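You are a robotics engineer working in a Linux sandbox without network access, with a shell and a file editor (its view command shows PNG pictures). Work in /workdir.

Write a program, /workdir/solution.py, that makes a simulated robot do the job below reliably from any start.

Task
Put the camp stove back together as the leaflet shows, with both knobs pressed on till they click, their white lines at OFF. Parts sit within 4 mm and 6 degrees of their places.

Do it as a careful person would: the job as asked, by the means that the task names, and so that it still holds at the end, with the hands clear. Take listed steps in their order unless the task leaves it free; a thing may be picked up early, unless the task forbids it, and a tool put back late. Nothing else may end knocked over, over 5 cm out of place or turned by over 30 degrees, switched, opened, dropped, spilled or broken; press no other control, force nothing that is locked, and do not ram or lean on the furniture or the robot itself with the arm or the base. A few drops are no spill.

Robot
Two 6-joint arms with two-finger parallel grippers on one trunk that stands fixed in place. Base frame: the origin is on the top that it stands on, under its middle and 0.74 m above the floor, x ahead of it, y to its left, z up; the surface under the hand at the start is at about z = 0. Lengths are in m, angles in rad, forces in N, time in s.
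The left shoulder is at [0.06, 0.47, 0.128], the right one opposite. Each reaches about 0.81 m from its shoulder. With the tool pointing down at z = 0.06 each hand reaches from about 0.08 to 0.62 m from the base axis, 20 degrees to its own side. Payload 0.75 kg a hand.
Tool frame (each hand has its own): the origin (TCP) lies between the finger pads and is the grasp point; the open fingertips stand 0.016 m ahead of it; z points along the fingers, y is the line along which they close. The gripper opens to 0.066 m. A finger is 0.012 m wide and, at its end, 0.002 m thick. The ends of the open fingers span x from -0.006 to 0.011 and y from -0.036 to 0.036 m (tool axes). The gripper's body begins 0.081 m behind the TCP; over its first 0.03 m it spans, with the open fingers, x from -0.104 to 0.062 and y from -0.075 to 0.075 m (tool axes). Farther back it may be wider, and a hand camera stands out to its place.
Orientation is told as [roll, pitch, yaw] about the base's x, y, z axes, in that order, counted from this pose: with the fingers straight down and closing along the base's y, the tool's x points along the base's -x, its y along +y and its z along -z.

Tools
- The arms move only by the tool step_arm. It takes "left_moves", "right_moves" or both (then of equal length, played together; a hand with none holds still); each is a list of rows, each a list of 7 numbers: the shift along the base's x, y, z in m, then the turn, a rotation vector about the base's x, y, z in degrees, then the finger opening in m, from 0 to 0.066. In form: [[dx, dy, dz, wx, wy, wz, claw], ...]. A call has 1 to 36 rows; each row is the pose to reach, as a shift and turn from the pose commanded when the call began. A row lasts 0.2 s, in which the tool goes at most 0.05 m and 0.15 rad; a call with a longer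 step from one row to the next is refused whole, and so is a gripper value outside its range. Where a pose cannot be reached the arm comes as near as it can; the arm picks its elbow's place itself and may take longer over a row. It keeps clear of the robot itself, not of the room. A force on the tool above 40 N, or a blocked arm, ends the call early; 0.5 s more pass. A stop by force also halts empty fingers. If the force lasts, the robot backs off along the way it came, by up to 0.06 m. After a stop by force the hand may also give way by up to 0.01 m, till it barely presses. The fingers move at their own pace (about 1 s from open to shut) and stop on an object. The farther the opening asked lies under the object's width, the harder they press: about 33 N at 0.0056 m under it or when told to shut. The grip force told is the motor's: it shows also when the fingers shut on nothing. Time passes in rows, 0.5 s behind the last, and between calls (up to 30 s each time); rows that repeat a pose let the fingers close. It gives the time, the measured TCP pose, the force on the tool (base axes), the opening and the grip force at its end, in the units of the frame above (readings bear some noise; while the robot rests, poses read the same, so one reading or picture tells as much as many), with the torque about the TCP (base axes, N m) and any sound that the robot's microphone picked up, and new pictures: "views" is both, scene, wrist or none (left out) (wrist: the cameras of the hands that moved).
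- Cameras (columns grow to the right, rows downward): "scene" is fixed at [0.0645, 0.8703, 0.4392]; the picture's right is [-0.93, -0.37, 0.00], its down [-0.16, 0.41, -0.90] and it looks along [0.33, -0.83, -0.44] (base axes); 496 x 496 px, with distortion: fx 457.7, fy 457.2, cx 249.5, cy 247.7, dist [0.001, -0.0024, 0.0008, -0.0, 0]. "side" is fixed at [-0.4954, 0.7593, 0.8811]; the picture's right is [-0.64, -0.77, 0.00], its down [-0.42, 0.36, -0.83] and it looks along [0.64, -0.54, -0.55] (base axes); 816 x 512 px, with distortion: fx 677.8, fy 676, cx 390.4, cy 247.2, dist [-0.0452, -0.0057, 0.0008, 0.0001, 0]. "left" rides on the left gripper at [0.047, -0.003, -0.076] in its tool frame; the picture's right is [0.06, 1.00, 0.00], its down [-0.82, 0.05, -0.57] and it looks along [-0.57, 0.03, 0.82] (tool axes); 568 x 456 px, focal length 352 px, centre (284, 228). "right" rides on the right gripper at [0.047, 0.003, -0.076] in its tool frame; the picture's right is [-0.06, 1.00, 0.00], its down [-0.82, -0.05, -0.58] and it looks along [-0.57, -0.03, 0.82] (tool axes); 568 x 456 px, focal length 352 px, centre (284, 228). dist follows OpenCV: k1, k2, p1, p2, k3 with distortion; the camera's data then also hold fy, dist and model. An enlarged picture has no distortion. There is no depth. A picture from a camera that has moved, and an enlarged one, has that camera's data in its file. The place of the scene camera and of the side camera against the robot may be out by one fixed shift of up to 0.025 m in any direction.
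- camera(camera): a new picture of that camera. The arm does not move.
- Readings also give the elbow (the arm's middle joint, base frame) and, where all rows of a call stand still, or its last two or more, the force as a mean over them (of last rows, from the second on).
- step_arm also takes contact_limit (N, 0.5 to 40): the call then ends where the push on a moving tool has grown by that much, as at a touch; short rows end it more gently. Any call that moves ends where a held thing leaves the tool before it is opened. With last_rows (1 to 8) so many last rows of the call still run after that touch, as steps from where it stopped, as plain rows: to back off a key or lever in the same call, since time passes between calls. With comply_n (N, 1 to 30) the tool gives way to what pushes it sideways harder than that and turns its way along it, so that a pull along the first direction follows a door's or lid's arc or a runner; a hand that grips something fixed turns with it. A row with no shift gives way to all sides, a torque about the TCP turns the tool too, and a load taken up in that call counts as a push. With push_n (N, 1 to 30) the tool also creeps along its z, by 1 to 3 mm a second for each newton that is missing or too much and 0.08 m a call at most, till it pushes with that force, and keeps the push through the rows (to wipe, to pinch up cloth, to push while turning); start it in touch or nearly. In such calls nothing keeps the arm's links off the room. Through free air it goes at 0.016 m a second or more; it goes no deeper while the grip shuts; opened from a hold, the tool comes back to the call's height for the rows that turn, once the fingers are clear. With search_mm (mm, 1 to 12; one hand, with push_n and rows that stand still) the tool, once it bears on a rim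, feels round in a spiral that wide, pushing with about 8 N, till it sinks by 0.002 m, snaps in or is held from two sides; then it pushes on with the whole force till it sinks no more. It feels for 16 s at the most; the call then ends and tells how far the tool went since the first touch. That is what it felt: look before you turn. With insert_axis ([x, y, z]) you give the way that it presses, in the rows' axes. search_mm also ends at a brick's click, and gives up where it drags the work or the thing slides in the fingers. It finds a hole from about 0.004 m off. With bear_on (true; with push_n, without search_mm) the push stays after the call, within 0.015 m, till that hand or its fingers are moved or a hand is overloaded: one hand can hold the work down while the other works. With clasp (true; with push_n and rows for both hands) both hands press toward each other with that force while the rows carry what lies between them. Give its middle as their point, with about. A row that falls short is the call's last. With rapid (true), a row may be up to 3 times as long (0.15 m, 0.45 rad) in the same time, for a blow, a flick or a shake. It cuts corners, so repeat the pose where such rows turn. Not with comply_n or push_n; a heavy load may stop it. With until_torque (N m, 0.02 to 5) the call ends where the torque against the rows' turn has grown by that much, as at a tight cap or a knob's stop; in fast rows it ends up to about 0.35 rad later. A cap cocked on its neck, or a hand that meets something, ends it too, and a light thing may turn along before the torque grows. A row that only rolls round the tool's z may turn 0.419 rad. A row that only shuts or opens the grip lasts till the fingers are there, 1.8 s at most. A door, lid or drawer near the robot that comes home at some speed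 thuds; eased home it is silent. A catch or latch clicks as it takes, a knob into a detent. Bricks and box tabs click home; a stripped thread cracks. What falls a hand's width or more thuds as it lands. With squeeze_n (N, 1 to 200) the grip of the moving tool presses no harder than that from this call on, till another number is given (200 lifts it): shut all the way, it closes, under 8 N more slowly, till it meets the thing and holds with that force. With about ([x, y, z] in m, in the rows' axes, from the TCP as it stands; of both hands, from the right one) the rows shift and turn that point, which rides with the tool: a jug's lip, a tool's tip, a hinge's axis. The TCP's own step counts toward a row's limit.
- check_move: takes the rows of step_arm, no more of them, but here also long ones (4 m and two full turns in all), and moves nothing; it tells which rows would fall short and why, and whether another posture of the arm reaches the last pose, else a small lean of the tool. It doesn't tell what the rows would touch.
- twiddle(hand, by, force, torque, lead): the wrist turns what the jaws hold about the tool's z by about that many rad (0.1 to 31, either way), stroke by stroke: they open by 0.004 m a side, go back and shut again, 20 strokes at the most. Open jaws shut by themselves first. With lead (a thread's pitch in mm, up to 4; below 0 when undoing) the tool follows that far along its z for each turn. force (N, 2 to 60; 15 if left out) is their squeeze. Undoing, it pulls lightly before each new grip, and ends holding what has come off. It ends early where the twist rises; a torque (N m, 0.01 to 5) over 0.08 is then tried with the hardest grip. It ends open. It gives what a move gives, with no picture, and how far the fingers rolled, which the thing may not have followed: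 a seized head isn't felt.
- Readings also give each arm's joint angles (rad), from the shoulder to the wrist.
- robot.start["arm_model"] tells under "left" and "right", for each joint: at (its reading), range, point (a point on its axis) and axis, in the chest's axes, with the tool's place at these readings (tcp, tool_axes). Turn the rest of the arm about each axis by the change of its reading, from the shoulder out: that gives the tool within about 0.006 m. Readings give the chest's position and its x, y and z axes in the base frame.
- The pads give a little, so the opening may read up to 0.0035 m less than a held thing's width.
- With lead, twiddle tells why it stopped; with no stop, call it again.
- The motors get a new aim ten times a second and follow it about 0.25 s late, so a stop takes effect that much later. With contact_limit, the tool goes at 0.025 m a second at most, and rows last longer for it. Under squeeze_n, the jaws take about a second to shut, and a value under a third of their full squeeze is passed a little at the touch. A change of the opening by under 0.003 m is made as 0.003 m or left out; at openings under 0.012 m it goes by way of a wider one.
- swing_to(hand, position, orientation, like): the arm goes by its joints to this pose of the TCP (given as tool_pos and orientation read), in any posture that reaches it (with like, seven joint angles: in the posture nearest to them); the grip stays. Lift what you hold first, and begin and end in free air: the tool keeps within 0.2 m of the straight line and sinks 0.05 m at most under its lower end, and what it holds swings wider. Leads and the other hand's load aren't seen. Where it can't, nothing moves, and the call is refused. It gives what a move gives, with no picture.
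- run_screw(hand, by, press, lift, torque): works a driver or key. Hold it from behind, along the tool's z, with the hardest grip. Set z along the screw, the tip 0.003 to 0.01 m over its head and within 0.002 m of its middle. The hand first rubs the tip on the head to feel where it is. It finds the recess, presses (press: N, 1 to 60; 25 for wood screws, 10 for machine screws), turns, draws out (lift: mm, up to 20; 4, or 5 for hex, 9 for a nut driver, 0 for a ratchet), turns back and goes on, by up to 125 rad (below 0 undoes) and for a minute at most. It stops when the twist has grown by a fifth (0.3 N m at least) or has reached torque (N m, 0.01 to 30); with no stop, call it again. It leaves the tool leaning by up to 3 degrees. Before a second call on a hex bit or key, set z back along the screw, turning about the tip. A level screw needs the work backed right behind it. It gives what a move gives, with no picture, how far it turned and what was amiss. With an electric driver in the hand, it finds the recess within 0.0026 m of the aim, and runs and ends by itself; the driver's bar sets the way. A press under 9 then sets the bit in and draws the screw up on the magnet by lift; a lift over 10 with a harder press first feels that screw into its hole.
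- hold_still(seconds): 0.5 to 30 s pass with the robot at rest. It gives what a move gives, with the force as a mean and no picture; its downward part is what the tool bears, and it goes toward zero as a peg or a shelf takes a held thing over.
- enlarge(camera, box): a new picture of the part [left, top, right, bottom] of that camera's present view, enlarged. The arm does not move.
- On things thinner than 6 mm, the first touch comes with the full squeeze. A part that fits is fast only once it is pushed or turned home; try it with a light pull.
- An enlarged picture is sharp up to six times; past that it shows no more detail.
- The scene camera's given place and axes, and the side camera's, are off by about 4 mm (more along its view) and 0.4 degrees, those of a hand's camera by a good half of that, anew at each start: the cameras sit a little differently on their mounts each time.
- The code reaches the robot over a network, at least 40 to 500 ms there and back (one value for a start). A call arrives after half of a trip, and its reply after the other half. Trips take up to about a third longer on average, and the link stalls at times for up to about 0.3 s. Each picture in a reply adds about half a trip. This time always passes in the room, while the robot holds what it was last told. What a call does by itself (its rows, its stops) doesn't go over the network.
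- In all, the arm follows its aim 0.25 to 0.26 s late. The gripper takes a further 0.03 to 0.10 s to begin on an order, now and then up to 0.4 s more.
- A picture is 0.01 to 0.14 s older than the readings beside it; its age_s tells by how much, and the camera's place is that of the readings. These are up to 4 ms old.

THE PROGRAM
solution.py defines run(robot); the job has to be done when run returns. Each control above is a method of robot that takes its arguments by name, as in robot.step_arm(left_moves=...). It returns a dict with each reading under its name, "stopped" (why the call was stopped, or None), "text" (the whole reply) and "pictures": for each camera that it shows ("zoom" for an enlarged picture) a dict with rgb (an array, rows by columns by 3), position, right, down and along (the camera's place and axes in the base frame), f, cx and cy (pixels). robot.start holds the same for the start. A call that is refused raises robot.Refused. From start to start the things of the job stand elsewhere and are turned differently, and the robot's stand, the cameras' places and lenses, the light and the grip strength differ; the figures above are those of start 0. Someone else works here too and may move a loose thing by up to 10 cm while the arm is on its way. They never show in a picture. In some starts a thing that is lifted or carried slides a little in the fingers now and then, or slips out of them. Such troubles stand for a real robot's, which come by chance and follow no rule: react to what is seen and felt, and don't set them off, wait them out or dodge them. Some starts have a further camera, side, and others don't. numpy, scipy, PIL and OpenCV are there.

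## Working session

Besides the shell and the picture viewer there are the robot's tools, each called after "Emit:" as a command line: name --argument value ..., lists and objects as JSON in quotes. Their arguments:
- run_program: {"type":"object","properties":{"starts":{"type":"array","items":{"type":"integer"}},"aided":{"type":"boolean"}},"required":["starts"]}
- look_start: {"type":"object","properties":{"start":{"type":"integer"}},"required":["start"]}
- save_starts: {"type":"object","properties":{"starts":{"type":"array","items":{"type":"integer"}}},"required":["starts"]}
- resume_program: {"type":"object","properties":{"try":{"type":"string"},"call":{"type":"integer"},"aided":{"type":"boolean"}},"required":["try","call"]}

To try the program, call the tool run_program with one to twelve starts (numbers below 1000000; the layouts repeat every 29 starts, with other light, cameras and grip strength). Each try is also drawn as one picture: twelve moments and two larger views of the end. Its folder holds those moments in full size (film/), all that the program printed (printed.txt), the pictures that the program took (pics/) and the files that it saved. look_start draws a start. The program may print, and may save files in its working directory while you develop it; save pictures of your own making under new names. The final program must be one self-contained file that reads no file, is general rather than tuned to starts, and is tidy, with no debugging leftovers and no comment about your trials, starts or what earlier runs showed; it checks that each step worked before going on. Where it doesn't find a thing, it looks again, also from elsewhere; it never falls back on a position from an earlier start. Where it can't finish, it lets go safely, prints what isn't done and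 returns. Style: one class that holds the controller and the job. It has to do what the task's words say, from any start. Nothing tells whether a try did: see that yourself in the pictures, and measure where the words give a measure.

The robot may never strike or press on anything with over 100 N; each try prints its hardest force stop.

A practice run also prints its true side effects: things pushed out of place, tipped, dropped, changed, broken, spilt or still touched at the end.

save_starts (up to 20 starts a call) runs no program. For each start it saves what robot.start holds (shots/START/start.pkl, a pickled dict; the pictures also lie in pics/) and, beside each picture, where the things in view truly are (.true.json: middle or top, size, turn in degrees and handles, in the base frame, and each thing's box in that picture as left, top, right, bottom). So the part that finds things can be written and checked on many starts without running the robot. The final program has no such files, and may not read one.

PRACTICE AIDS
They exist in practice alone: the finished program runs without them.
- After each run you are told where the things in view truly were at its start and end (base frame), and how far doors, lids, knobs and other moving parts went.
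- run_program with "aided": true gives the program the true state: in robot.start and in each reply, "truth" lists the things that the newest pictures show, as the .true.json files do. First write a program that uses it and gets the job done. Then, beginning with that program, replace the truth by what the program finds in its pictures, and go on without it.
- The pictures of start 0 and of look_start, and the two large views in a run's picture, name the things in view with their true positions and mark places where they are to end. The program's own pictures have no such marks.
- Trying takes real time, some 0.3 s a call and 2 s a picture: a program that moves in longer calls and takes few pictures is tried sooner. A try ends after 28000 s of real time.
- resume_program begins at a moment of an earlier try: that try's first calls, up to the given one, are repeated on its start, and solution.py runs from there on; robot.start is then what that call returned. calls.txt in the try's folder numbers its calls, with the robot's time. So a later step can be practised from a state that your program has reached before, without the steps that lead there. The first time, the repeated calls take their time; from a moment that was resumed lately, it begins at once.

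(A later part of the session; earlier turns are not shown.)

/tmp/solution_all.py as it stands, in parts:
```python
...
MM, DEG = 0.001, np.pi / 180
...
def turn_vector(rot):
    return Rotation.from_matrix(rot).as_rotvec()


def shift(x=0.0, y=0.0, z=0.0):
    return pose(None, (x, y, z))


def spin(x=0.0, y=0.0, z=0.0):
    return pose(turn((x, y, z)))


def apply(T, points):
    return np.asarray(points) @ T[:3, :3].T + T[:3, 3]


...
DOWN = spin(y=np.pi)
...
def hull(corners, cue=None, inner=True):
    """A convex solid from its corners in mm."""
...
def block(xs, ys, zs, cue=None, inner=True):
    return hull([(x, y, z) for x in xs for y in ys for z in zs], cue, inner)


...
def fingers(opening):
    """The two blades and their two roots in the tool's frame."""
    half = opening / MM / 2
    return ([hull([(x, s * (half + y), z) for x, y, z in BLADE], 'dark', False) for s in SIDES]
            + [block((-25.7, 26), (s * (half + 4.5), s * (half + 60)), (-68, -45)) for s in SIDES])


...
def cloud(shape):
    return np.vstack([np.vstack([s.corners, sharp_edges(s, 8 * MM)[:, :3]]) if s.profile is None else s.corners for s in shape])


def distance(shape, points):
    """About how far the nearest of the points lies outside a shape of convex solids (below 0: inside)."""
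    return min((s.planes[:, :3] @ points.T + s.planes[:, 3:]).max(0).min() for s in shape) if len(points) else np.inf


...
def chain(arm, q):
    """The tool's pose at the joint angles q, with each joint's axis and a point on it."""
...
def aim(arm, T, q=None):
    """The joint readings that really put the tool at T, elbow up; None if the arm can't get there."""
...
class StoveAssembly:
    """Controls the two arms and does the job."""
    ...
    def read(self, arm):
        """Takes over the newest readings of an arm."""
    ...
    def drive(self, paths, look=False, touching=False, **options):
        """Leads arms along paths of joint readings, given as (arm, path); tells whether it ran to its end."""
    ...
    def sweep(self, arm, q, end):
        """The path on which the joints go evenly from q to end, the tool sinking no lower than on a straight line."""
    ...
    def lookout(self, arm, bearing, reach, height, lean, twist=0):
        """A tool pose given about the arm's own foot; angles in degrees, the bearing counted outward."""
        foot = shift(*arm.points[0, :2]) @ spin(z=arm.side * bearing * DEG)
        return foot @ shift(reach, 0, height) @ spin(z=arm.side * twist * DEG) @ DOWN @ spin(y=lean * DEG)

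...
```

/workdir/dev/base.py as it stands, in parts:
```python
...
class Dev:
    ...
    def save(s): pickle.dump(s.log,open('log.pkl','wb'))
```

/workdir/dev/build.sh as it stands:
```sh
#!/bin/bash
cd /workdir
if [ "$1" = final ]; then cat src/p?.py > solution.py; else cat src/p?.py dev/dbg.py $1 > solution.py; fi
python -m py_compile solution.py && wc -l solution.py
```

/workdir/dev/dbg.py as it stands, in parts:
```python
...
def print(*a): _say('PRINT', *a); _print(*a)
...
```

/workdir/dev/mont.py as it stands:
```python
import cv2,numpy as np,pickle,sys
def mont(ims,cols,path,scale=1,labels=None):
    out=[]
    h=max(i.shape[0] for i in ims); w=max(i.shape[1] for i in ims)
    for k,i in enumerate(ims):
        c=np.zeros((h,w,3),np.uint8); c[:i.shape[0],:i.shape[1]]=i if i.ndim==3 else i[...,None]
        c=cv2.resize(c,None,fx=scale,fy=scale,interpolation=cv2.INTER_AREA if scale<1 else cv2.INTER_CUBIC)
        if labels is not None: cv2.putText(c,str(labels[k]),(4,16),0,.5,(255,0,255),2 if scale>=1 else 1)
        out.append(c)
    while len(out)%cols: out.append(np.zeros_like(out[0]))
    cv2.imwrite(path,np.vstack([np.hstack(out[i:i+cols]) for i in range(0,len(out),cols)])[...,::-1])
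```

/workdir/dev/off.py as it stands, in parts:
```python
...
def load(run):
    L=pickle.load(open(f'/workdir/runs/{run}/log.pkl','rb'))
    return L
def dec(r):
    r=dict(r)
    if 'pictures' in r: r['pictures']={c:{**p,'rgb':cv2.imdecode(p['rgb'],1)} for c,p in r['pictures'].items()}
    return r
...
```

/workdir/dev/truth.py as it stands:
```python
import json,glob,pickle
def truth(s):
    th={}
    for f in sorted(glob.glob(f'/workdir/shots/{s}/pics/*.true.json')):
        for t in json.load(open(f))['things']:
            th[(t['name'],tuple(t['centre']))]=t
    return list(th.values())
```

Emit:
run_program --starts '[0]'

```text
start 0: the program ran to its end; ended at 20 s after 161 calls; force stops 0; side effects: none; picture: runs/012_start0/film.png
truly, at the start (base frame, m): steel drip ring middle [0.281, 0.28, 0.017], turned 89.0 degrees; grey burner base middle [0.216, 0.382, 0.015], turned -101.0 degrees; brass flame ring middle [0.344, 0.409, 0.019], turned -91.0 degrees; black burner disc middle [0.424, 0.407, 0.018], turned -91.0 degrees; black pan support middle [0.476, 0.276, 0.042], turned -91.0 degrees; green wind shield middle [0.589, 0.314, 0.056], turned -1.0 degrees; steel drip ring middle [0.326, -0.354, 0.017], turned -93.0 degrees; grey burner base middle [0.104, -0.302, 0.01], turned -42.0 degrees; brass flame ring middle [0.229, -0.516, 0.013], turned 29.0 degrees; black burner disc middle [0.433, -0.495, 0.018], turned -93.0 degrees; black pan support middle [0.496, -0.368, 0.042], turned -93.0 degrees; green wind shield middle [0.605, -0.414, 0.056], turned -3.0 degrees; red gas knob middle [0.542, 0.409, 0.021], turned -177.0 degrees; red gas knob middle [0.532, -0.529, 0.021], turned -106.0 degrees; green camp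 stove middle [0.374, -0.039, 0.048], turned -90.0 degrees; left stove parts board middle [0.417, 0.317, 0.017], turned -91.0 degrees
truly, at the end (base frame, m): steel drip ring middle [0.281, 0.28, 0.017], turned 89.0 degrees; grey burner base middle [0.216, 0.382, 0.015], turned -101.0 degrees; brass flame ring middle [0.344, 0.409, 0.019], turned -91.0 degrees; black burner disc middle [0.424, 0.407, 0.018], turned -91.0 degrees; black pan support middle [0.476, 0.276, 0.042], turned -91.0 degrees; green wind shield middle [0.589, 0.314, 0.056], turned -1.0 degrees; steel drip ring middle [0.326, -0.354, 0.017], turned -93.0 degrees; grey burner base middle [0.104, -0.302, 0.01], turned -42.0 degrees; brass flame ring middle [0.229, -0.516, 0.013], turned 29.0 degrees; black burner disc middle [0.433, -0.495, 0.018], turned -93.0 degrees; black pan support middle [0.496, -0.368, 0.042], turned -93.0 degrees; green wind shield middle [0.605, -0.414, 0.056], turned -3.0 degrees; red gas knob middle [0.542, 0.409, 0.021], turned -177.0 degrees; red gas knob middle [0.532, -0.529, 0.021], turned -106.0 degrees; green camp stove middle [0.374, -0.039, 0.048], turned -90.0 degrees; green outlet valve middle [0.389, 0.665, 0.017], turned -90.0 degrees
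```

```bash
cd /workdir && python - <<'E'
import pickle
res=pickle.load(open('runs/012_start0/res.pkl','rb'))
print(res[0][-1].keys()); print(res[0][-1]['text']); print(res[30][-1]['text']); print(res[77][-1])
E
```

```text
dict_keys(['stopped', 'text', 'left hand would fall short', 'pictures'])
left hand would fall short: row 1, 2, 3, 4, 5, 6, 7, 8, 9, 10, 11, 12, 13, 14, 15, 16, 17, 18, 19, 20 (row 1: the arm would meet the robot's body; short by 0.111 m and 0.279 rad; no clear posture reaches the last pose from here)
left hand would fall short: row 1, 2, 3, 4, 5, 6, 7, 8, 9, 10, 11, 12, 13, 14, 15, 16, 17, 18, 19, 20 (row 1: the arm would meet the robot's body; short by 0.11 m and 1.78 rad; no clear posture reaches the last pose from here)
{'stopped': None, 'text': "left hand would fall short: row 14, 15, 16, 17, 18, 19, 20 (row 14: the arm would meet the robot's body; short by 0.012 m and 0.0 rad; no clear posture reaches the last pose from here)", 'left hand would fall short': "row 14, 15, 16, 17, 18, 19, 20 (row 14: the arm would meet the robot's body; short by 0.012 m and 0.0 rad; no clear posture reaches the last pose from here)", 'pictures': {}}
```

```bash
cd /workdir && python - <<'E'
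import pickle,re,collections
res=pickle.load(open('runs/012_start0/res.pkl','rb'))
T=collections.defaultdict(dict)
for az,yaw,lean,z,rs,r in res:
    t=r.get('left hand would fall short')
    if t is None: v='ok '+r['text'][:30]
    else:
        rows=[int(x) for x in re.findall(r'\d+',t.split('(')[0])]
        why=t.split(':')[1].split(';')[0].strip()
        v=('row1' if rows[0]==1 else '%.2f'%rs[rows[0]-2])+('' if 'body' in why else '*'+why[:20])
    T[(az,z,yaw)][lean]=v
for k in sorted(T): print(k,T[k])
E
```

```text
(-85, 0.012, -135) {0: 'row1'}
(-85, 0.012, -90) {0: 'row1'}
(-85, 0.012, -45) {0: 'row1'}
(-85, 0.012, 0) {0: 'row1', 15: 'row1', 30: 'row1', -15: 'row1', -30: 'row1'}
(-85, 0.012, 30) {0: 'row1'}
(-85, 0.012, 60) {0: 'row1'}
(-85, 0.012, 90) {0: 'row1', 15: '0.17', 30: '0.17', -15: 'row1', -30: 'row1'}
(-85, 0.012, 120) {0: 'row1'}
(-85, 0.012, 150) {0: 'row1'}
(-85, 0.07, -135) {0: 'row1'}
(-85, 0.07, -90) {0: 'row1'}
(-85, 0.07, -45) {0: 'row1'}
(-85, 0.07, 0) {0: 'row1', 15: 'row1', 30: 'row1', -15: 'row1', -30: 'row1'}
(-85, 0.07, 30) {0: 'row1'}
(-85, 0.07, 60) {0: 'row1'}
(-85, 0.07, 90) {0: 'row1', 15: '0.15', 30: '0.15', -15: 'row1', -30: 'row1'}
(-85, 0.07, 120) {0: 'row1'}
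(-85, 0.07, 150) {0: 'row1'}
(-35, 0.012, -135) {0: '0.16', 15: '0.18', 30: '0.20', -15: '0.15', -30: '0.14'}
(-35, 0.012, -90) {0: '0.17', 15: '0.17', 30: '0.17', -15: '0.17', -30: '0.17'}
(-35, 0.012, -45) {0: '0.16', 15: '0.15', 30: '0.14', -15: '0.18', -30: '0.20'}
(-35, 0.012, 0) {0: '0.12', 15: '0.11', 30: '0.10', -15: '0.19', -30: '0.20'}
(-35, 0.012, 30) {0: '0.15', 15: '0.13', 30: '0.13', -15: '0.17', -30: '0.19'}
(-35, 0.012, 60) {0: '0.17', 15: '0.16', 30: '0.15', -15: '0.19', -30: '0.20'}
(-35, 0.012, 90) {0: '0.17', 15: '0.18', 30: '0.17', -15: '0.17', -30: '0.17'}
(-35, 0.012, 120) {0: '0.17', 15: '0.19', 30: '0.20', -15: '0.16', -30: '0.15'}
(-35, 0.012, 150) {0: '0.15', 15: '0.21', 30: '0.23', -15: '0.13', -30: '0.12'}
(-35, 0.07, -135) {0: '0.14', 15: '0.15', 30: '0.16', -15: '0.14', -30: '0.14'}
(-35, 0.07, -90) {0: '0.15', 15: '0.15', 30: '0.15', -15: '0.15', -30: '0.15'}
(-35, 0.07, -45) {0: '0.14', 15: '0.14', 30: '0.14', -15: '0.15', -30: '0.16'}
(-35, 0.07, 0) {0: '0.11', 15: '0.11', 30: '0.12', -15: '0.12', -30: '0.14'}
(-35, 0.07, 30) {0: '0.14', 15: '0.13', 30: '0.14', -15: '0.14', -30: '0.15'}
(-35, 0.07, 60) {0: '0.15', 15: '0.15', 30: '0.15', -15: '0.16', -30: '0.16'}
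(-35, 0.07, 90) {0: '0.15', 15: '0.15', 30: '0.15', -15: '0.15', -30: '0.15'}
(-35, 0.07, 120) {0: '0.15', 15: '0.15', 30: '0.16', -15: '0.15', -30: '0.15'}
(-35, 0.07, 150) {0: '0.13', 15: '0.14', 30: '0.16', -15: '0.13', -30: '0.13'}
(10, 0.012, -135) {0: '0.17'}
(10, 0.012, -90) {0: '0.17'}
(10, 0.012, -45) {0: '0.16'}
(10, 0.012, 0) {0: '0.15', 15: '0.12', 30: '0.11', -15: '0.19', -30: '0.20'}
(10, 0.012, 30) {0: '0.16'}
(10, 0.012, 60) {0: '0.17'}
(10, 0.012, 90) {0: '0.17', 15: '0.18', 30: '0.18', -15: '0.17', -30: '0.17'}
(10, 0.012, 120) {0: '0.17'}
(10, 0.012, 150) {0: '0.15'}
(10, 0.07, -135) {0: '0.15'}
(10, 0.07, -90) {0: '0.15'}
(10, 0.07, -45) {0: '0.14'}
(10, 0.07, 0) {0: '0.12', 15: '0.12', 30: '0.12', -15: '0.12', -30: '0.14'}
(10, 0.07, 30) {0: '0.14'}
(10, 0.07, 60) {0: '0.15'}
(10, 0.07, 90) {0: '0.15', 15: '0.15', 30: '0.16', -15: '0.15', -30: '0.15'}
(10, 0.07, 120) {0: '0.15'}
(10, 0.07, 150) {0: '0.13'}
```

```bash
cd /workdir && cat runs/012_start0/trace.txt; python - <<'E'
import sys; sys.path.insert(0,'dev')
from truth import truth
import numpy as np
rows=[]
for s in range(29):
    tr=truth(s); st=[t for t in tr if 'camp stove' in t['name']][0]
    for t in tr:
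        if any(k in t['name'] for k in('base','flame','drip')):
            c=t['centre']; side=1 if c[1]>st['centre'][1] else -1
            d=np.array([c[0]-.06,(c[1]-side*.47)*side]); r=np.hypot(*d); az=np.degrees(np.arctan2(d[1],d[0]))
            if r<.215 or az<-55: rows.append((round(az),round(r,3),s,'LR'[side<0],t['name'][-10:],c,'tilt',t['tilt'],'stove',st['centre'][:2]))
for r in sorted(rows): print(*r)
E
```

```text
   #1 step_arm None {'left hand out of reach, approached as far as the arm can': "row 10 (row 10: the arm would meet the robot's body; short by 0.013 m and 0.07 rad)"}
-88 0.136 11 R urner base [0.064, -0.334, 0.01] tilt 0 stove [0.324, 0.011]
-84 0.276 20 R urner base [0.091, -0.196, 0.01] tilt 0 stove [0.324, 0.011]
-80 0.208 7 R urner base [0.097, -0.265, 0.01] tilt 0 stove [0.324, -0.039]
-75 0.174 0 R urner base [0.104, -0.302, 0.01] tilt 0 stove [0.374, -0.039]
-74 0.17 26 R urner base [0.107, -0.307, 0.01] tilt 0 stove [0.374, 0.011]
-72 0.181 21 R urner base [0.115, -0.298, 0.01] tilt 0 stove [0.374, -0.039]
-72 0.196 2 R urner base [0.121, -0.284, 0.01] tilt 0 stove [0.374, -0.039]
-72 0.223 27 R urner base [0.13, -0.258, 0.01] tilt 0 stove [0.374, -0.039]
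-68 0.193 23 R urner base [0.131, -0.291, 0.01] tilt 0 stove [0.374, -0.039]
-64 0.29 6 R urner base [0.189, -0.21, 0.01] tilt 0 stove [0.374, 0.011]
-63 0.178 18 R urner base [0.14, -0.311, 0.01] tilt 0 stove [0.374, -0.039]
-63 0.259 3 R urner base [0.176, -0.238, 0.01] tilt 0 stove [0.374, 0.011]
-62 0.166 7 L urner base [0.138, 0.323, 0.01] tilt 0 stove [0.324, -0.039]
-62 0.236 8 R urner base [0.171, -0.262, 0.01] tilt 0 stove [0.374, 0.011]
-56 0.151 17 L urner base [0.145, 0.345, 0.01] tilt 0 stove [0.324, -0.039]
-56 0.169 18 L urner base [0.155, 0.33, 0.01] tilt 0 stove [0.374, -0.039]
-55 0.173 1 L urner base [0.158, 0.328, 0.01] tilt 0 stove [0.374, -0.039]
-53 0.181 22 R urner base [0.17, -0.326, 0.01] tilt 0 stove [0.374, -0.039]
-53 0.186 24 L urner base [0.171, 0.321, 0.01] tilt 0 stove [0.374, -0.039]
-49 0.152 2 L urner base [0.159, 0.355, 0.01] tilt 0 stove [0.374, -0.039]
-48 0.186 10 L urner base [0.184, 0.332, 0.01] tilt 0 stove [0.374, -0.039]
-48 0.21 20 L  drip ring [0.202, 0.315, 0.017] tilt 0 stove [0.324, 0.011]
-46 0.149 21 L urner base [0.163, 0.362, 0.01] tilt 0 stove [0.374, -0.039]
-44 0.195 12 L  drip ring [0.2, 0.334, 0.017] tilt 0 stove [0.324, 0.011]
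-43 0.139 6 L urner base [0.162, 0.375, 0.01] tilt 0 stove [0.374, 0.011]
-43 0.148 25 L urner base [0.168, 0.369, 0.01] tilt 0 stove [0.374, 0.011]
-38 0.147 22 L urner base [0.176, 0.38, 0.01] tilt 0 stove [0.374, -0.039]
-34 0.184 15 L urner base [0.213, 0.367, 0.014] tilt 12 stove [0.374, -0.089]
-34 0.212 28 L  drip ring [0.235, 0.35, 0.017] tilt 0 stove [0.324, 0.011]
-29 0.179 0 L urner base [0.216, 0.382, 0.015] tilt 14 stove [0.374, -0.039]
-29 0.185 9 R urner base [0.222, -0.381, 0.01] tilt 0 stove [0.374, -0.039]
-21 0.172 4 R urner base [0.22, -0.407, 0.014] tilt 12 stove [0.374, 0.011]
-20 0.164 25 R urner base [0.214, -0.414, 0.014] tilt 11 stove [0.374, 0.011]
-20 0.21 5 L urner base [0.257, 0.397, 0.018] tilt 0 stove [0.374, -0.039]
-19 0.198 27 L urner base [0.247, 0.405, 0.018] tilt 0 stove [0.374, -0.039]
-16 0.151 23 L urner base [0.205, 0.428, 0.01] tilt 0 stove [0.374, -0.039]
-14 0.176 13 L urner base [0.231, 0.427, 0.017] tilt 19 stove [0.374, -0.039]
-13 0.152 9 L urner base [0.208, 0.437, 0.015] tilt 14 stove [0.374, -0.039]
-11 0.195 16 L urner base [0.251, 0.433, 0.018] tilt 0 stove [0.374, -0.039]
-9 0.161 28 R urner base [0.219, -0.444, 0.018] tilt 0 stove [0.324, 0.011]
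-9 0.182 12 R urner base [0.24, -0.442, 0.018] tilt 0 stove [0.324, 0.011]
-7 0.193 3 L urner base [0.251, 0.446, 0.018] tilt 0 stove [0.374, 0.011]
-7 0.195 20 R flame ring [0.253, -0.445, 0.017] tilt 0 stove [0.324, 0.011]
-2 0.154 10 R urner base [0.214, -0.465, 0.014] tilt 11 stove [0.374, -0.039]
-1 0.165 1 R urner base [0.225, -0.467, 0.014] tilt 10 stove [0.374, -0.039]
-1 0.181 26 L urner base [0.241, 0.467, 0.018] tilt 0 stove [0.374, 0.011]
-1 0.195 14 L urner base [0.255, 0.467, 0.018] tilt 0 stove [0.374, 0.011]
0 0.135 12 L urner base [0.195, 0.469, 0.018] tilt 0 stove [0.324, 0.011]
0 0.178 17 R urner base [0.238, -0.47, 0.018] tilt 0 stove [0.324, -0.039]
0 0.214 6 R flame ring [0.274, -0.471, 0.017] tilt 0 stove [0.374, 0.011]
1 0.185 11 R flame ring [0.245, -0.472, 0.017] tilt 0 stove [0.324, 0.011]
1 0.209 26 R flame ring [0.269, -0.472, 0.017] tilt 0 stove [0.374, 0.011]
2 0.182 5 R urner base [0.242, -0.477, 0.015] tilt 15 stove [0.374, -0.039]
4 0.166 13 R urner base [0.226, -0.482, 0.016] tilt 15 stove [0.374, -0.039]
4 0.179 8 R flame ring [0.239, -0.483, 0.014] tilt 18 stove [0.374, 0.011]
5 0.156 28 L urner base [0.215, 0.484, 0.018] tilt 0 stove [0.324, 0.011]
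5 0.213 19 R urner base [0.272, -0.49, 0.018] tilt 0 stove [0.374, -0.039]
6 0.147 11 L urner base [0.206, 0.485, 0.018] tilt 0 stove [0.324, 0.011]
6 0.153 4 L urner base [0.212, 0.485, 0.01] tilt 0 stove [0.374, 0.011]
8 0.156 20 L urner base [0.215, 0.491, 0.018] tilt 0 stove [0.324, 0.011]
8 0.167 8 L urner base [0.226, 0.492, 0.018] tilt 0 stove [0.374, 0.011]
14 0.201 15 R urner base [0.255, -0.517, 0.018] tilt 0 stove [0.374, -0.089]
15 0.175 0 R flame ring [0.229, -0.516, 0.013] tilt 16 stove [0.374, -0.039]
```

```bash
cd /workdir && cat > dev/t/exp3.py <<'E'
def _job(robot):
    S = StoveAssembly(robot); res = []
    for arm in S.arms:
        S.drive([(arm, S.sweep(arm, arm.q, aim(arm, S.lookout(arm, -50, 0.25, 0.2, 0))))])
        C = chain(arm, arm.q + arm.lag)[0]
        for yaw in (-90, -45, 0, 45, -135, -180):
            for x in (0.06, 0.12, 0.18, 0.24):
                for z in (0.012, 0.08, 0.16, 0.25):
                    if arm.side > 0 and (yaw not in (-90, 0) or x not in (0.06, 0.18)): continue
                    ys = np.arange(0.29, 0.0, -0.01)
                    R = spin(z=arm.side * yaw * DEG) @ DOWN
                    poses = [shift(0.22, arm.side * 0.29, 0.2) @ spin(z=arm.side * (yaw - 50) / 2 * DEG) @ DOWN, shift(0.22, arm.side * 0.29, z) @ R] + [shift(x, arm.side * y, z) @ R for y in ys]
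                    rows = [[*(T - C)[:3, 3].tolist(), *(turn_vector(T[:3, :3] @ C[:3, :3].T) / DEG).tolist(), 0.066] for T in poses]
                    r = robot.check_move(**{arm.name + '_moves': rows})
                    res.append((arm.name, yaw, x, z, ys, r))
        S.drive([(arm, S.sweep(arm, arm.q, aim(arm, S.lookout(arm, -10, 0.35, 0.2, 0))))])
    _pk.dump(res, open('res.pkl', 'wb'))
E
dev/build.sh dev/t/exp3.py
```

```text
1204 solution.py
```

Emit:
run_program --starts '[20]'

```text
start 20: the program ran to its end; ended at 67 s after 116 calls; force stops 0; side effects: none; picture: runs/013_start20/film.png
truly, at the start (base frame, m): steel drip ring middle [0.202, 0.315, 0.017], turned 106.0 degrees; grey burner base middle [0.215, 0.491, 0.018], turned 13.0 degrees; brass flame ring middle [0.299, 0.466, 0.019], turned -90.0 degrees; black burner disc middle [0.379, 0.466, 0.018], turned -90.0 degrees; black pan support middle [0.434, 0.336, 0.042], turned -90.0 degrees; green wind shield middle [0.546, 0.376, 0.056], turned 0.0 degrees; steel drip ring middle [0.282, -0.299, 0.017], turned -94.0 degrees; grey burner base middle [0.091, -0.196, 0.01], turned 179.0 degrees; brass flame ring middle [0.253, -0.445, 0.017], turned 55.0 degrees; black burner disc middle [0.388, -0.442, 0.018], turned -94.0 degrees; black pan support middle [0.451, -0.316, 0.042], turned -94.0 degrees; green wind shield middle [0.56, -0.363, 0.056], turned -4.0 degrees; red gas knob middle [0.459, 0.466, 0.021], turned -90.0 degrees; red gas knob middle [0.459, -0.477, 0.021], turned 16.0 degrees; green camp stove middle [0.324, 0.011, 0.048], turned -90.0 degrees; left stove parts board middle [0.374, 0.376, 0.017], turned -90.0 degrees
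truly, at the end (base frame, m): steel drip ring middle [0.202, 0.315, 0.017], turned 106.0 degrees; grey burner base middle [0.215, 0.491, 0.018], turned 13.0 degrees; brass flame ring middle [0.299, 0.466, 0.019], turned -90.0 degrees; black burner disc middle [0.379, 0.466, 0.018], turned -90.0 degrees; black pan support middle [0.434, 0.336, 0.042], turned -90.0 degrees; green wind shield middle [0.546, 0.376, 0.056], turned 0.0 degrees; steel drip ring middle [0.282, -0.299, 0.017], turned -94.0 degrees; grey burner base middle [0.091, -0.196, 0.01], turned 179.0 degrees; brass flame ring middle [0.253, -0.445, 0.017], turned 55.0 degrees; black burner disc middle [0.388, -0.442, 0.018], turned -94.0 degrees; black pan support middle [0.451, -0.316, 0.042], turned -94.0 degrees; green wind shield middle [0.56, -0.363, 0.056], turned -4.0 degrees; red gas knob middle [0.459, 0.466, 0.021], turned -90.0 degrees; red gas knob middle [0.459, -0.477, 0.021], turned 16.0 degrees; left stove parts board middle [0.374, 0.376, 0.017], turned -90.0 degrees; right stove parts board middle [0.389, -0.352, 0.017], turned -94.0 degrees
```

```bash
cd /workdir && cat runs/013_start20/trace.txt; python - <<'E'
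import pickle,re,collections
res=pickle.load(open('runs/013_start20/res.pkl','rb'))
T=collections.defaultdict(dict)
for name,yaw,x,z,ys,r in res:
    t=r.get(name+' hand would fall short')
    if t is None: v='ok '
    else:
        rows=[int(x) for x in re.findall(r'\d+',t.split('(')[0])]
        why=t.split(':')[1].split(';')[0].strip()
        v=('row%d'%rows[0] if rows[0]<3 else '%.2f'%ys[rows[0]-3])+('' if 'body' in why else '*'+why[:20])
    T[(name,yaw,x)][z]=v
for k in sorted(T): print(k,T[k])
print(res[-1][-1]['text'])
E
```

```text
('left', -90, 0.06) {0.012: '0.29', 0.08: '0.29', 0.16: '0.29', 0.25: '0.29'}
('left', -90, 0.18) {0.012: 'ok ', 0.08: 'ok ', 0.16: 'ok ', 0.25: 'ok '}
('left', 0, 0.06) {0.012: '0.29', 0.08: '0.29', 0.16: '0.29', 0.25: '0.29'}
('left', 0, 0.18) {0.012: 'ok ', 0.08: 'ok ', 0.16: 'ok ', 0.25: 'ok '}
('right', -180, 0.06) {0.012: '0.29', 0.08: '0.29', 0.16: '0.29', 0.25: '0.29'}
('right', -180, 0.12) {0.012: '0.21', 0.08: '0.21', 0.16: '0.21', 0.25: '0.21'}
('right', -180, 0.18) {0.012: 'ok ', 0.08: 'ok ', 0.16: 'ok ', 0.25: 'ok '}
('right', -180, 0.24) {0.012: 'ok ', 0.08: 'ok ', 0.16: 'ok ', 0.25: 'ok '}
('right', -135, 0.06) {0.012: '0.29', 0.08: '0.29', 0.16: '0.29', 0.25: '0.29'}
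('right', -135, 0.12) {0.012: '0.21', 0.08: '0.21', 0.16: '0.21', 0.25: '0.21'}
('right', -135, 0.18) {0.012: 'ok ', 0.08: 'ok ', 0.16: 'ok ', 0.25: 'ok '}
('right', -135, 0.24) {0.012: 'ok ', 0.08: 'ok ', 0.16: 'ok ', 0.25: 'ok '}
('right', -90, 0.06) {0.012: '0.29', 0.08: '0.29', 0.16: '0.29', 0.25: '0.29'}
('right', -90, 0.12) {0.012: '0.21', 0.08: '0.21', 0.16: '0.21', 0.25: '0.21'}
('right', -90, 0.18) {0.012: 'ok ', 0.08: 'ok ', 0.16: 'ok ', 0.25: 'ok '}
('right', -90, 0.24) {0.012: 'ok ', 0.08: 'ok ', 0.16: 'ok ', 0.25: 'ok '}
('right', -45, 0.06) {0.012: '0.29', 0.08: '0.29', 0.16: '0.29', 0.25: '0.29'}
('right', -45, 0.12) {0.012: '0.21', 0.08: '0.21', 0.16: '0.21', 0.25: '0.21'}
('right', -45, 0.18) {0.012: 'ok ', 0.08: 'ok ', 0.16: 'ok ', 0.25: 'ok '}
('right', -45, 0.24) {0.012: 'ok ', 0.08: 'ok ', 0.16: 'ok ', 0.25: 'ok '}
('right', 0, 0.06) {0.012: '0.29', 0.08: '0.29', 0.16: '0.29', 0.25: '0.29'}
('right', 0, 0.12) {0.012: '0.22', 0.08: '0.22', 0.16: '0.22', 0.25: '0.22'}
('right', 0, 0.18) {0.012: 'ok ', 0.08: 'ok ', 0.16: 'ok ', 0.25: 'ok '}
('right', 0, 0.24) {0.012: 'ok ', 0.08: 'ok ', 0.16: 'ok ', 0.25: 'ok '}
('right', 45, 0.06) {0.012: '0.29', 0.08: '0.29', 0.16: '0.29', 0.25: '0.29'}
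('right', 45, 0.12) {0.012: '0.22', 0.08: '0.22', 0.16: '0.22', 0.25: '0.22'}
('right', 45, 0.18) {0.012: 'ok ', 0.08: 'ok ', 0.16: 'ok ', 0.25: 'ok '}
('right', 45, 0.24) {0.012: 'ok ', 0.08: 'ok ', 0.16: 'ok ', 0.25: 'ok '}
every row is in reach
```

View /workdir/runs/013_start20/film.png

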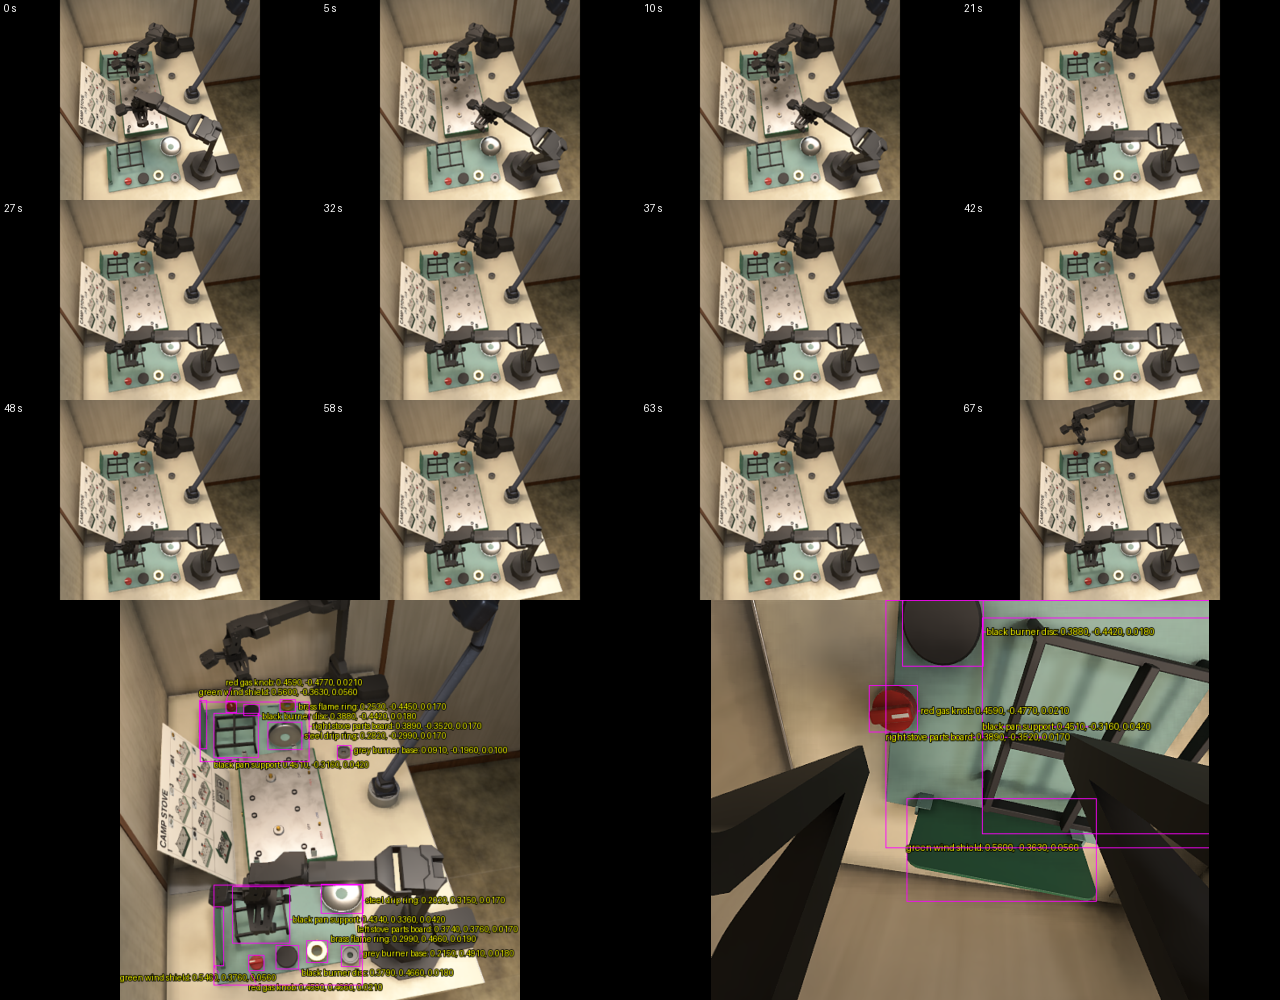

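```bash
cd /workdir && python - <<'E'
import pickle,glob
for run in ('012_start0','009_start7','009_start0'):
    L=pickle.load(open(f'runs/{run}/log.pkl','rb'))
    for i,(n,k,r) in enumerate(L):
        for key in r:
            if 'out of reach' in key:
                a=key.split()[0]; print(run,i,a,r[key],r[a+'_tool_pos'],r[a+'_orientation'],r[a+'_joint angles'])
E
cat > dev/t/exp3.py <<'E'
def _job(robot):
    S = StoveAssembly(robot); res = []
    for arm in S.arms:
        S.drive([(arm, S.sweep(arm, arm.q, aim(arm, S.lookout(arm, -50, 0.25, 0.2, 0))))])
        C = chain(arm, arm.q + arm.lag)[0]
        for r in (0.14, 0.17, 0.2, 0.24, 0.28, 0.34, 0.42):
            for z in (0.012, 0.1, 0.22):
                for lean in (0, 25):
                    azs = np.arange(-62, -112, -1.5)
                    poses = [S.lookout(arm, -55, 0.25, z, lean)] + [S.lookout(arm, az, r, z, lean) for az in azs]
                    rows = [[*(T - C)[:3, 3].tolist(), *(turn_vector(T[:3, :3] @ C[:3, :3].T) / DEG).tolist(), 0.066] for T in poses]
                    res.append((arm.name, r, z, lean, azs, robot.check_move(**{arm.name + '_moves': rows})))
        S.drive([(arm, S.sweep(arm, arm.q, aim(arm, S.lookout(arm, -10, 0.35, 0.2, 0))))])
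    _pk.dump(res, open('res.pkl', 'wb'))
E
dev/build.sh dev/t/exp3.py
```

```text
012_start0 1 left row 10 (row 10: the arm would meet the robot's body; short by 0.013 m and 0.07 rad) [0.1277, 0.1772, 0.2521] [-0.015, 0.004, -1.208] [1.333, -0.192, 0.0, 1.703, 0.016, 1.632, 0.127]
009_start7 71 right row 9 (row 9: the arm would meet the robot's body; short by 0.017 m and 0.035 rad) [0.1032, -0.2491, 0.1042] [0.073, -0.052, 0.895] [1.339, -0.407, 0.0, 2.403, 0.051, 1.066, 0.419]
009_start0 54 left row 2 (row 2: the arm would meet the robot's body; short by 0.003 m and 0.0 rad) [0.2129, 0.3809, 0.0313] [0.051, -0.27, -0.164] [0.742, -0.506, 0.0, 2.787, -0.302, 0.682, 0.801]
1201 solution.py
```

Emit:
run_program --starts '[20]'

```text
start 20: the program ran to its end; ended at 52 s after 88 calls; force stops 0; side effects: none; picture: runs/014_start20/film.png
truly, at the start (base frame, m): steel drip ring middle [0.202, 0.315, 0.017], turned 106.0 degrees; grey burner base middle [0.215, 0.491, 0.018], turned 13.0 degrees; brass flame ring middle [0.299, 0.466, 0.019], turned -90.0 degrees; black burner disc middle [0.379, 0.466, 0.018], turned -90.0 degrees; black pan support middle [0.434, 0.336, 0.042], turned -90.0 degrees; green wind shield middle [0.546, 0.376, 0.056], turned 0.0 degrees; steel drip ring middle [0.282, -0.299, 0.017], turned -94.0 degrees; grey burner base middle [0.091, -0.196, 0.01], turned 179.0 degrees; brass flame ring middle [0.253, -0.445, 0.017], turned 55.0 degrees; black burner disc middle [0.388, -0.442, 0.018], turned -94.0 degrees; black pan support middle [0.451, -0.316, 0.042], turned -94.0 degrees; green wind shield middle [0.56, -0.363, 0.056], turned -4.0 degrees; red gas knob middle [0.459, 0.466, 0.021], turned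 -90.0 degrees; red gas knob middle [0.459, -0.477, 0.021], turned 16.0 degrees; green camp stove middle [0.324, 0.011, 0.048], turned -90.0 degrees; left stove parts board middle [0.374, 0.376, 0.017], turned -90.0 degrees
truly, at the end (base frame, m): steel drip ring middle [0.202, 0.315, 0.017], turned 106.0 degrees; grey burner base middle [0.215, 0.491, 0.018], turned 13.0 degrees; brass flame ring middle [0.299, 0.466, 0.019], turned -90.0 degrees; black burner disc middle [0.379, 0.466, 0.018], turned -90.0 degrees; black pan support middle [0.434, 0.336, 0.042], turned -90.0 degrees; green wind shield middle [0.546, 0.376, 0.056], turned 0.0 degrees; steel drip ring middle [0.282, -0.299, 0.017], turned -94.0 degrees; grey burner base middle [0.091, -0.196, 0.01], turned 179.0 degrees; brass flame ring middle [0.253, -0.445, 0.017], turned 55.0 degrees; black burner disc middle [0.388, -0.442, 0.018], turned -94.0 degrees; black pan support middle [0.451, -0.316, 0.042], turned -94.0 degrees; green wind shield middle [0.56, -0.363, 0.056], turned -4.0 degrees; red gas knob middle [0.459, 0.466, 0.021], turned -90.0 degrees; red gas knob middle [0.459, -0.477, 0.021], turned 16.0 degrees; left stove parts board middle [0.374, 0.376, 0.017], turned -90.0 degrees; right stove parts board middle [0.389, -0.352, 0.017], turned -94.0 degrees
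```

```bash
cd /workdir && cat runs/014_start20/trace.txt; python - <<'E'
import pickle,re,collections
res=pickle.load(open('runs/014_start20/res.pkl','rb'))
T=collections.defaultdict(dict)
for name,r_,z,lean,ys,r in res:
    t=r.get(name+' hand would fall short')
    if t is None: v='ok '
    else:
        rows=[int(x) for x in re.findall(r'\d+',t.split('(')[0])]
        why=t.split(':')[1].split(';')[0].strip()
        v=('row%d'%rows[0] if rows[0]<2 else '%.1f'%ys[rows[0]-2])+('' if 'body' in why else '*'+why[:20])+'..%d'%rows[-1]
    T[(name,lean,r_)][z]=v
for k in sorted(T): print(k,T[k])
print(res[-1][-1]['text'])
E
```

```text
('left', 0, 0.14) {0.012: '-62.0..35', 0.1: '-78.5..35', 0.22: '-78.5..35'}
('left', 0, 0.17) {0.012: '-78.5..35', 0.1: '-78.5..35', 0.22: '-78.5..35'}
('left', 0, 0.2) {0.012: '-78.5..35', 0.1: '-78.5..35', 0.22: '-78.5..35'}
('left', 0, 0.24) {0.012: '-78.5..35', 0.1: '-78.5..35', 0.22: '-78.5..35'}
('left', 0, 0.28) {0.012: '-78.5..35', 0.1: '-78.5..35', 0.22: '-78.5..35'}
('left', 0, 0.34) {0.012: '-78.5..35', 0.1: '-78.5..35', 0.22: '-78.5..35'}
('left', 0, 0.42) {0.012: '-78.5..35', 0.1: '-78.5..35', 0.22: '-78.5..35'}
('left', 25, 0.14) {0.012: '-78.5..35', 0.1: '-78.5..35', 0.22: '-78.5..35'}
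('left', 25, 0.17) {0.012: '-78.5..35', 0.1: '-78.5..35', 0.22: '-78.5..35'}
('left', 25, 0.2) {0.012: '-78.5..35', 0.1: '-78.5..35', 0.22: '-78.5..35'}
('left', 25, 0.24) {0.012: '-78.5..35', 0.1: '-78.5..35', 0.22: '-78.5..35'}
('left', 25, 0.28) {0.012: '-78.5..35', 0.1: '-78.5..35', 0.22: '-78.5..35'}
('left', 25, 0.34) {0.012: '-78.5..35', 0.1: '-78.5..35', 0.22: '-78.5..35'}
('left', 25, 0.42) {0.012: '-78.5..35', 0.1: '-78.5..35', 0.22: '-78.5..35'}
('right', 0, 0.14) {0.012: '-62.0..35', 0.1: '-78.5..35', 0.22: '-78.5..35'}
('right', 0, 0.17) {0.012: '-77.0..35', 0.1: '-78.5..35', 0.22: '-78.5..35'}
('right', 0, 0.2) {0.012: '-77.0..35', 0.1: '-78.5..35', 0.22: '-78.5..35'}
('right', 0, 0.24) {0.012: '-77.0..35', 0.1: '-78.5..35', 0.22: '-78.5..35'}
('right', 0, 0.28) {0.012: '-78.5..35', 0.1: '-78.5..35', 0.22: '-78.5..35'}
('right', 0, 0.34) {0.012: '-77.0..35', 0.1: '-77.0..35', 0.22: '-78.5..35'}
('right', 0, 0.42) {0.012: '-77.0..35', 0.1: '-77.0..35', 0.22: '-78.5..35'}
('right', 25, 0.14) {0.012: '-78.5..35', 0.1: '-78.5..35', 0.22: '-78.5..35'}
('right', 25, 0.17) {0.012: '-78.5..35', 0.1: '-78.5..35', 0.22: '-78.5..35'}
('right', 25, 0.2) {0.012: '-78.5..35', 0.1: '-78.5..35', 0.22: '-78.5..35'}
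('right', 25, 0.24) {0.012: '-78.5..35', 0.1: '-78.5..35', 0.22: '-78.5..35'}
('right', 25, 0.28) {0.012: '-78.5..35', 0.1: '-78.5..35', 0.22: '-78.5..35'}
('right', 25, 0.34) {0.012: '-77.0..35', 0.1: '-77.0..35', 0.22: '-77.0..35'}
('right', 25, 0.42) {0.012: '-77.0..35', 0.1: '-77.0..35', 0.22: '-77.0..35'}
right hand would fall short: row 12, 13, 14, 15, 16, 17, 18, 19, 20, 21, 22, 23, 24, 25, 26, 27, 28, 29, 30, 31, 32, 33, 34, 35 (row 12: the arm would meet the robot's body; short by 0.004 m and 0.017 rad; no clear posture reaches the last pose from here)
```

```bash
cd /workdir && ls shots/0/pics; python - <<'E'
import PIL.Image as I
a=I.open('/workdir/shots/0/pics/'+[f for f in __import__('os').listdir('/workdir/shots/0/pics') if 'scene' in f and f.endswith('png')][0]).convert('RGB')
b=I.open('/workdir/runs/013_start20/film/'+sorted(__import__('os').listdir('/workdir/runs/013_start20/film'))[4]).convert('RGB')
print(a.size,b.size)
im=I.new('RGB',(1400,900))
im.paste(a.point(lambda v:255*(v/255)**.55).resize((900,900),I.LANCZOS),(0,0))
im.paste(b.point(lambda v:255*(v/255)**.55),(900,0))
im.save('/tmp/a.png')
E
```

```text
000_left.json
000_left.png
000_left.true.json
000_right.json
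000_right.png
000_right.true.json
000_scene.json
000_scene.png
000_scene.true.json
000_side.json
000_side.png
000_side.true.json
(496, 496) (640, 400)
```

View /tmp/a.png

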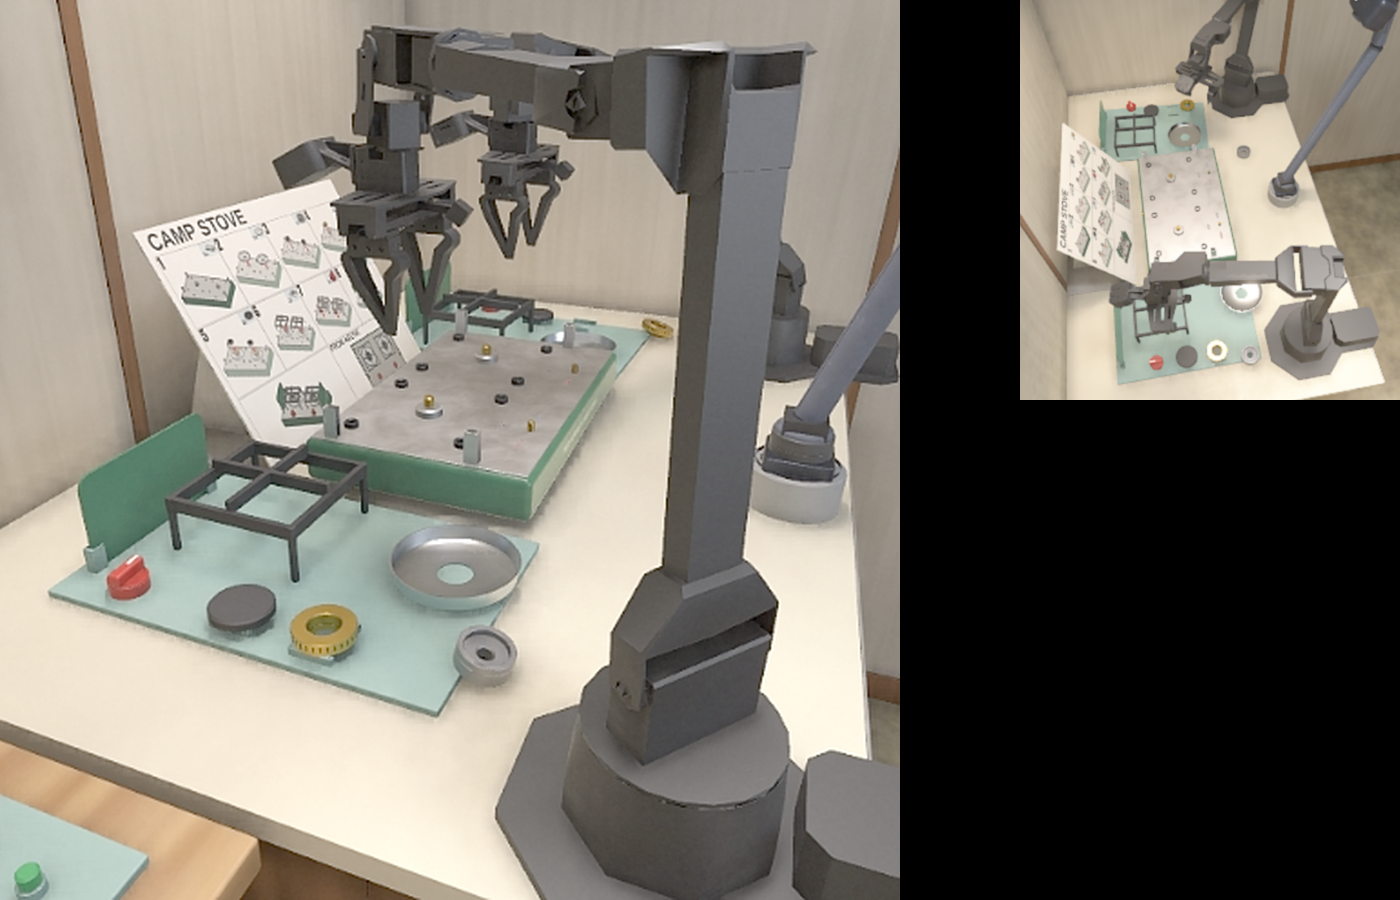

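```bash
cd /workdir && cat > dev/t/foot.py <<'E'
exec(open('/workdir/dev/off.py').read())
import re
L=load('012_start0'); S=StoveAssembly(Rec(start=dec(L[0][2]))); arm=S.arms[0]
res=pickle.load(open('runs/012_start0/res.pkl','rb'))
H=fingers(0.066)[:2]+[block((-30,30),(-75,75),(-111,-60)),block((-104,-30),(-25,25),(-160,-95)),block((30,62),(-22,22),(-90,-66)),block((-30,30),(-30,30),(-220,-111))]
P=cloud(H)
def prism(r,z0,z1): return hull([(r*np.cos(a),r*np.sin(a),z) for a in np.arange(12)*np.pi/6 for z in (z0,z1)])
for F in ([prism(118,-20,75),prism(95,0,130),prism(75,0,200)],[prism(120,-20,80),prism(85,0,180)]):
  out=[]
  for az,yaw,lean,z,rs,r in res:
    if az==-85: continue
    t=r.get('left hand would fall short'); rows=[int(x) for x in re.findall(r'\d+',t.split('(')[0])]
    T=S.lookout(arm,az,rs[rows[0]-2]+0.005,z,lean,yaw); q=aim(arm,T)
    out.append((round(distance(F,apply(shift(-.06,-.47)@T,P))*1000),az,yaw,lean,z,round(rs[rows[0]-2],2),None if q is None else round(q[2],2)))
  out.sort(); print(out[:8],'\n',out[-14:], np.std([o[0] for o in out]))
E
python dev/t/foot.py
```

```text
[(-34, -35, 0, -30, 0.07, np.float64(0.14), np.float64(2.93)), (-34, 10, 0, -30, 0.07, np.float64(0.14), np.float64(2.93)), (-31, -35, 0, -15, 0.07, np.float64(0.12), np.float64(2.83)), (-31, 10, 0, -15, 0.07, np.float64(0.12), np.float64(2.83)), (-30, -35, 0, 0, 0.012, np.float64(0.12), np.float64(2.84)), (-30, -35, 150, 30, 0.07, np.float64(0.16), np.float64(2.84)), (-29, 10, 150, 0, 0.07, np.float64(0.13), np.float64(2.68)), (-28, -35, 150, 0, 0.07, np.float64(0.13), np.float64(2.68))] 
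 [(0, 10, 0, 0, 0.012, np.float64(0.15), np.float64(2.75)), (0, 10, 60, 0, 0.07, np.float64(0.15), np.float64(2.63)), (0, 10, 90, 0, 0.07, np.float64(0.15), np.float64(2.63)), (0, 10, 90, 30, 0.07, np.float64(0.16), np.float64(2.58)), (0, 10, 120, 0, 0.07, np.float64(0.15), np.float64(2.63)), (1, -35, 0, -15, 0.012, np.float64(0.19), np.float64(2.79)), (1, -35, 30, 30, 0.07, np.float64(0.14), np.float64(2.44)), (1, 10, 0, -15, 0.012, np.float64(0.19), np.float64(2.79)), (1, 10, 30, 0, 0.07, np.float64(0.14), np.float64(2.66)), (2, -35, 30, 0, 0.07, np.float64(0.14), np.float64(2.66)), (2, -35, 150, 15, 0.012, np.float64(0.21), np.float64(2.7)), (2, 10, 0, 15, 0.07, np.float64(0.12), np.float64(2.59)), (3, -35, 120, -15, 0.07, np.float64(0.15), np.float64(2.56)), (4, -35, 120, -30, 0.07, np.float64(0.15), np.float64(2.49))] 8.543375737414031
[(-39, -35, 0, -15, 0.07, np.float64(0.12), np.float64(2.83)), (-39, 10, 0, -15, 0.07, np.float64(0.12), np.float64(2.83)), (-37, -35, 0, -30, 0.07, np.float64(0.14), np.float64(2.93)), (-37, 10, 0, -30, 0.07, np.float64(0.14), np.float64(2.93)), (-36, -35, 150, 15, 0.07, np.float64(0.14), np.float64(2.77)), (-30, -35, 0, 0, 0.07, np.float64(0.11), np.float64(2.73)), (-29, -35, -45, -30, 0.07, np.float64(0.16), np.float64(2.79)), (-29, -35, 30, -30, 0.07, np.float64(0.15), np.float64(2.86))] 
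 [(-3, 10, 0, -15, 0.012, np.float64(0.19), np.float64(2.79)), (-3, 10, 0, 30, 0.07, np.float64(0.12), np.float64(2.48)), (-3, 10, 30, 0, 0.07, np.float64(0.14), np.float64(2.66)), (-2, -35, 0, -15, 0.012, np.float64(0.19), np.float64(2.79)), (-2, -35, 0, 30, 0.07, np.float64(0.12), np.float64(2.48)), (-2, 10, 0, 0, 0.012, np.float64(0.15), np.float64(2.75)), (-2, 10, 0, 15, 0.012, np.float64(0.12), np.float64(2.69)), (-1, -35, 30, 0, 0.07, np.float64(0.14), np.float64(2.66)), (-1, -35, 30, 30, 0.07, np.float64(0.14), np.float64(2.44)), (-1, 10, 0, 15, 0.07, np.float64(0.12), np.float64(2.59)), (0, 10, -135, 0, 0.07, np.float64(0.15), np.float64(2.63)), (1, -35, 120, -15, 0.07, np.float64(0.15), np.float64(2.56)), (2, -35, 120, -30, 0.07, np.float64(0.15), np.float64(2.49)), (4, 10, 90, 30, 0.07, np.float64(0.16), np.float64(2.58))] 8.66092613519194
```

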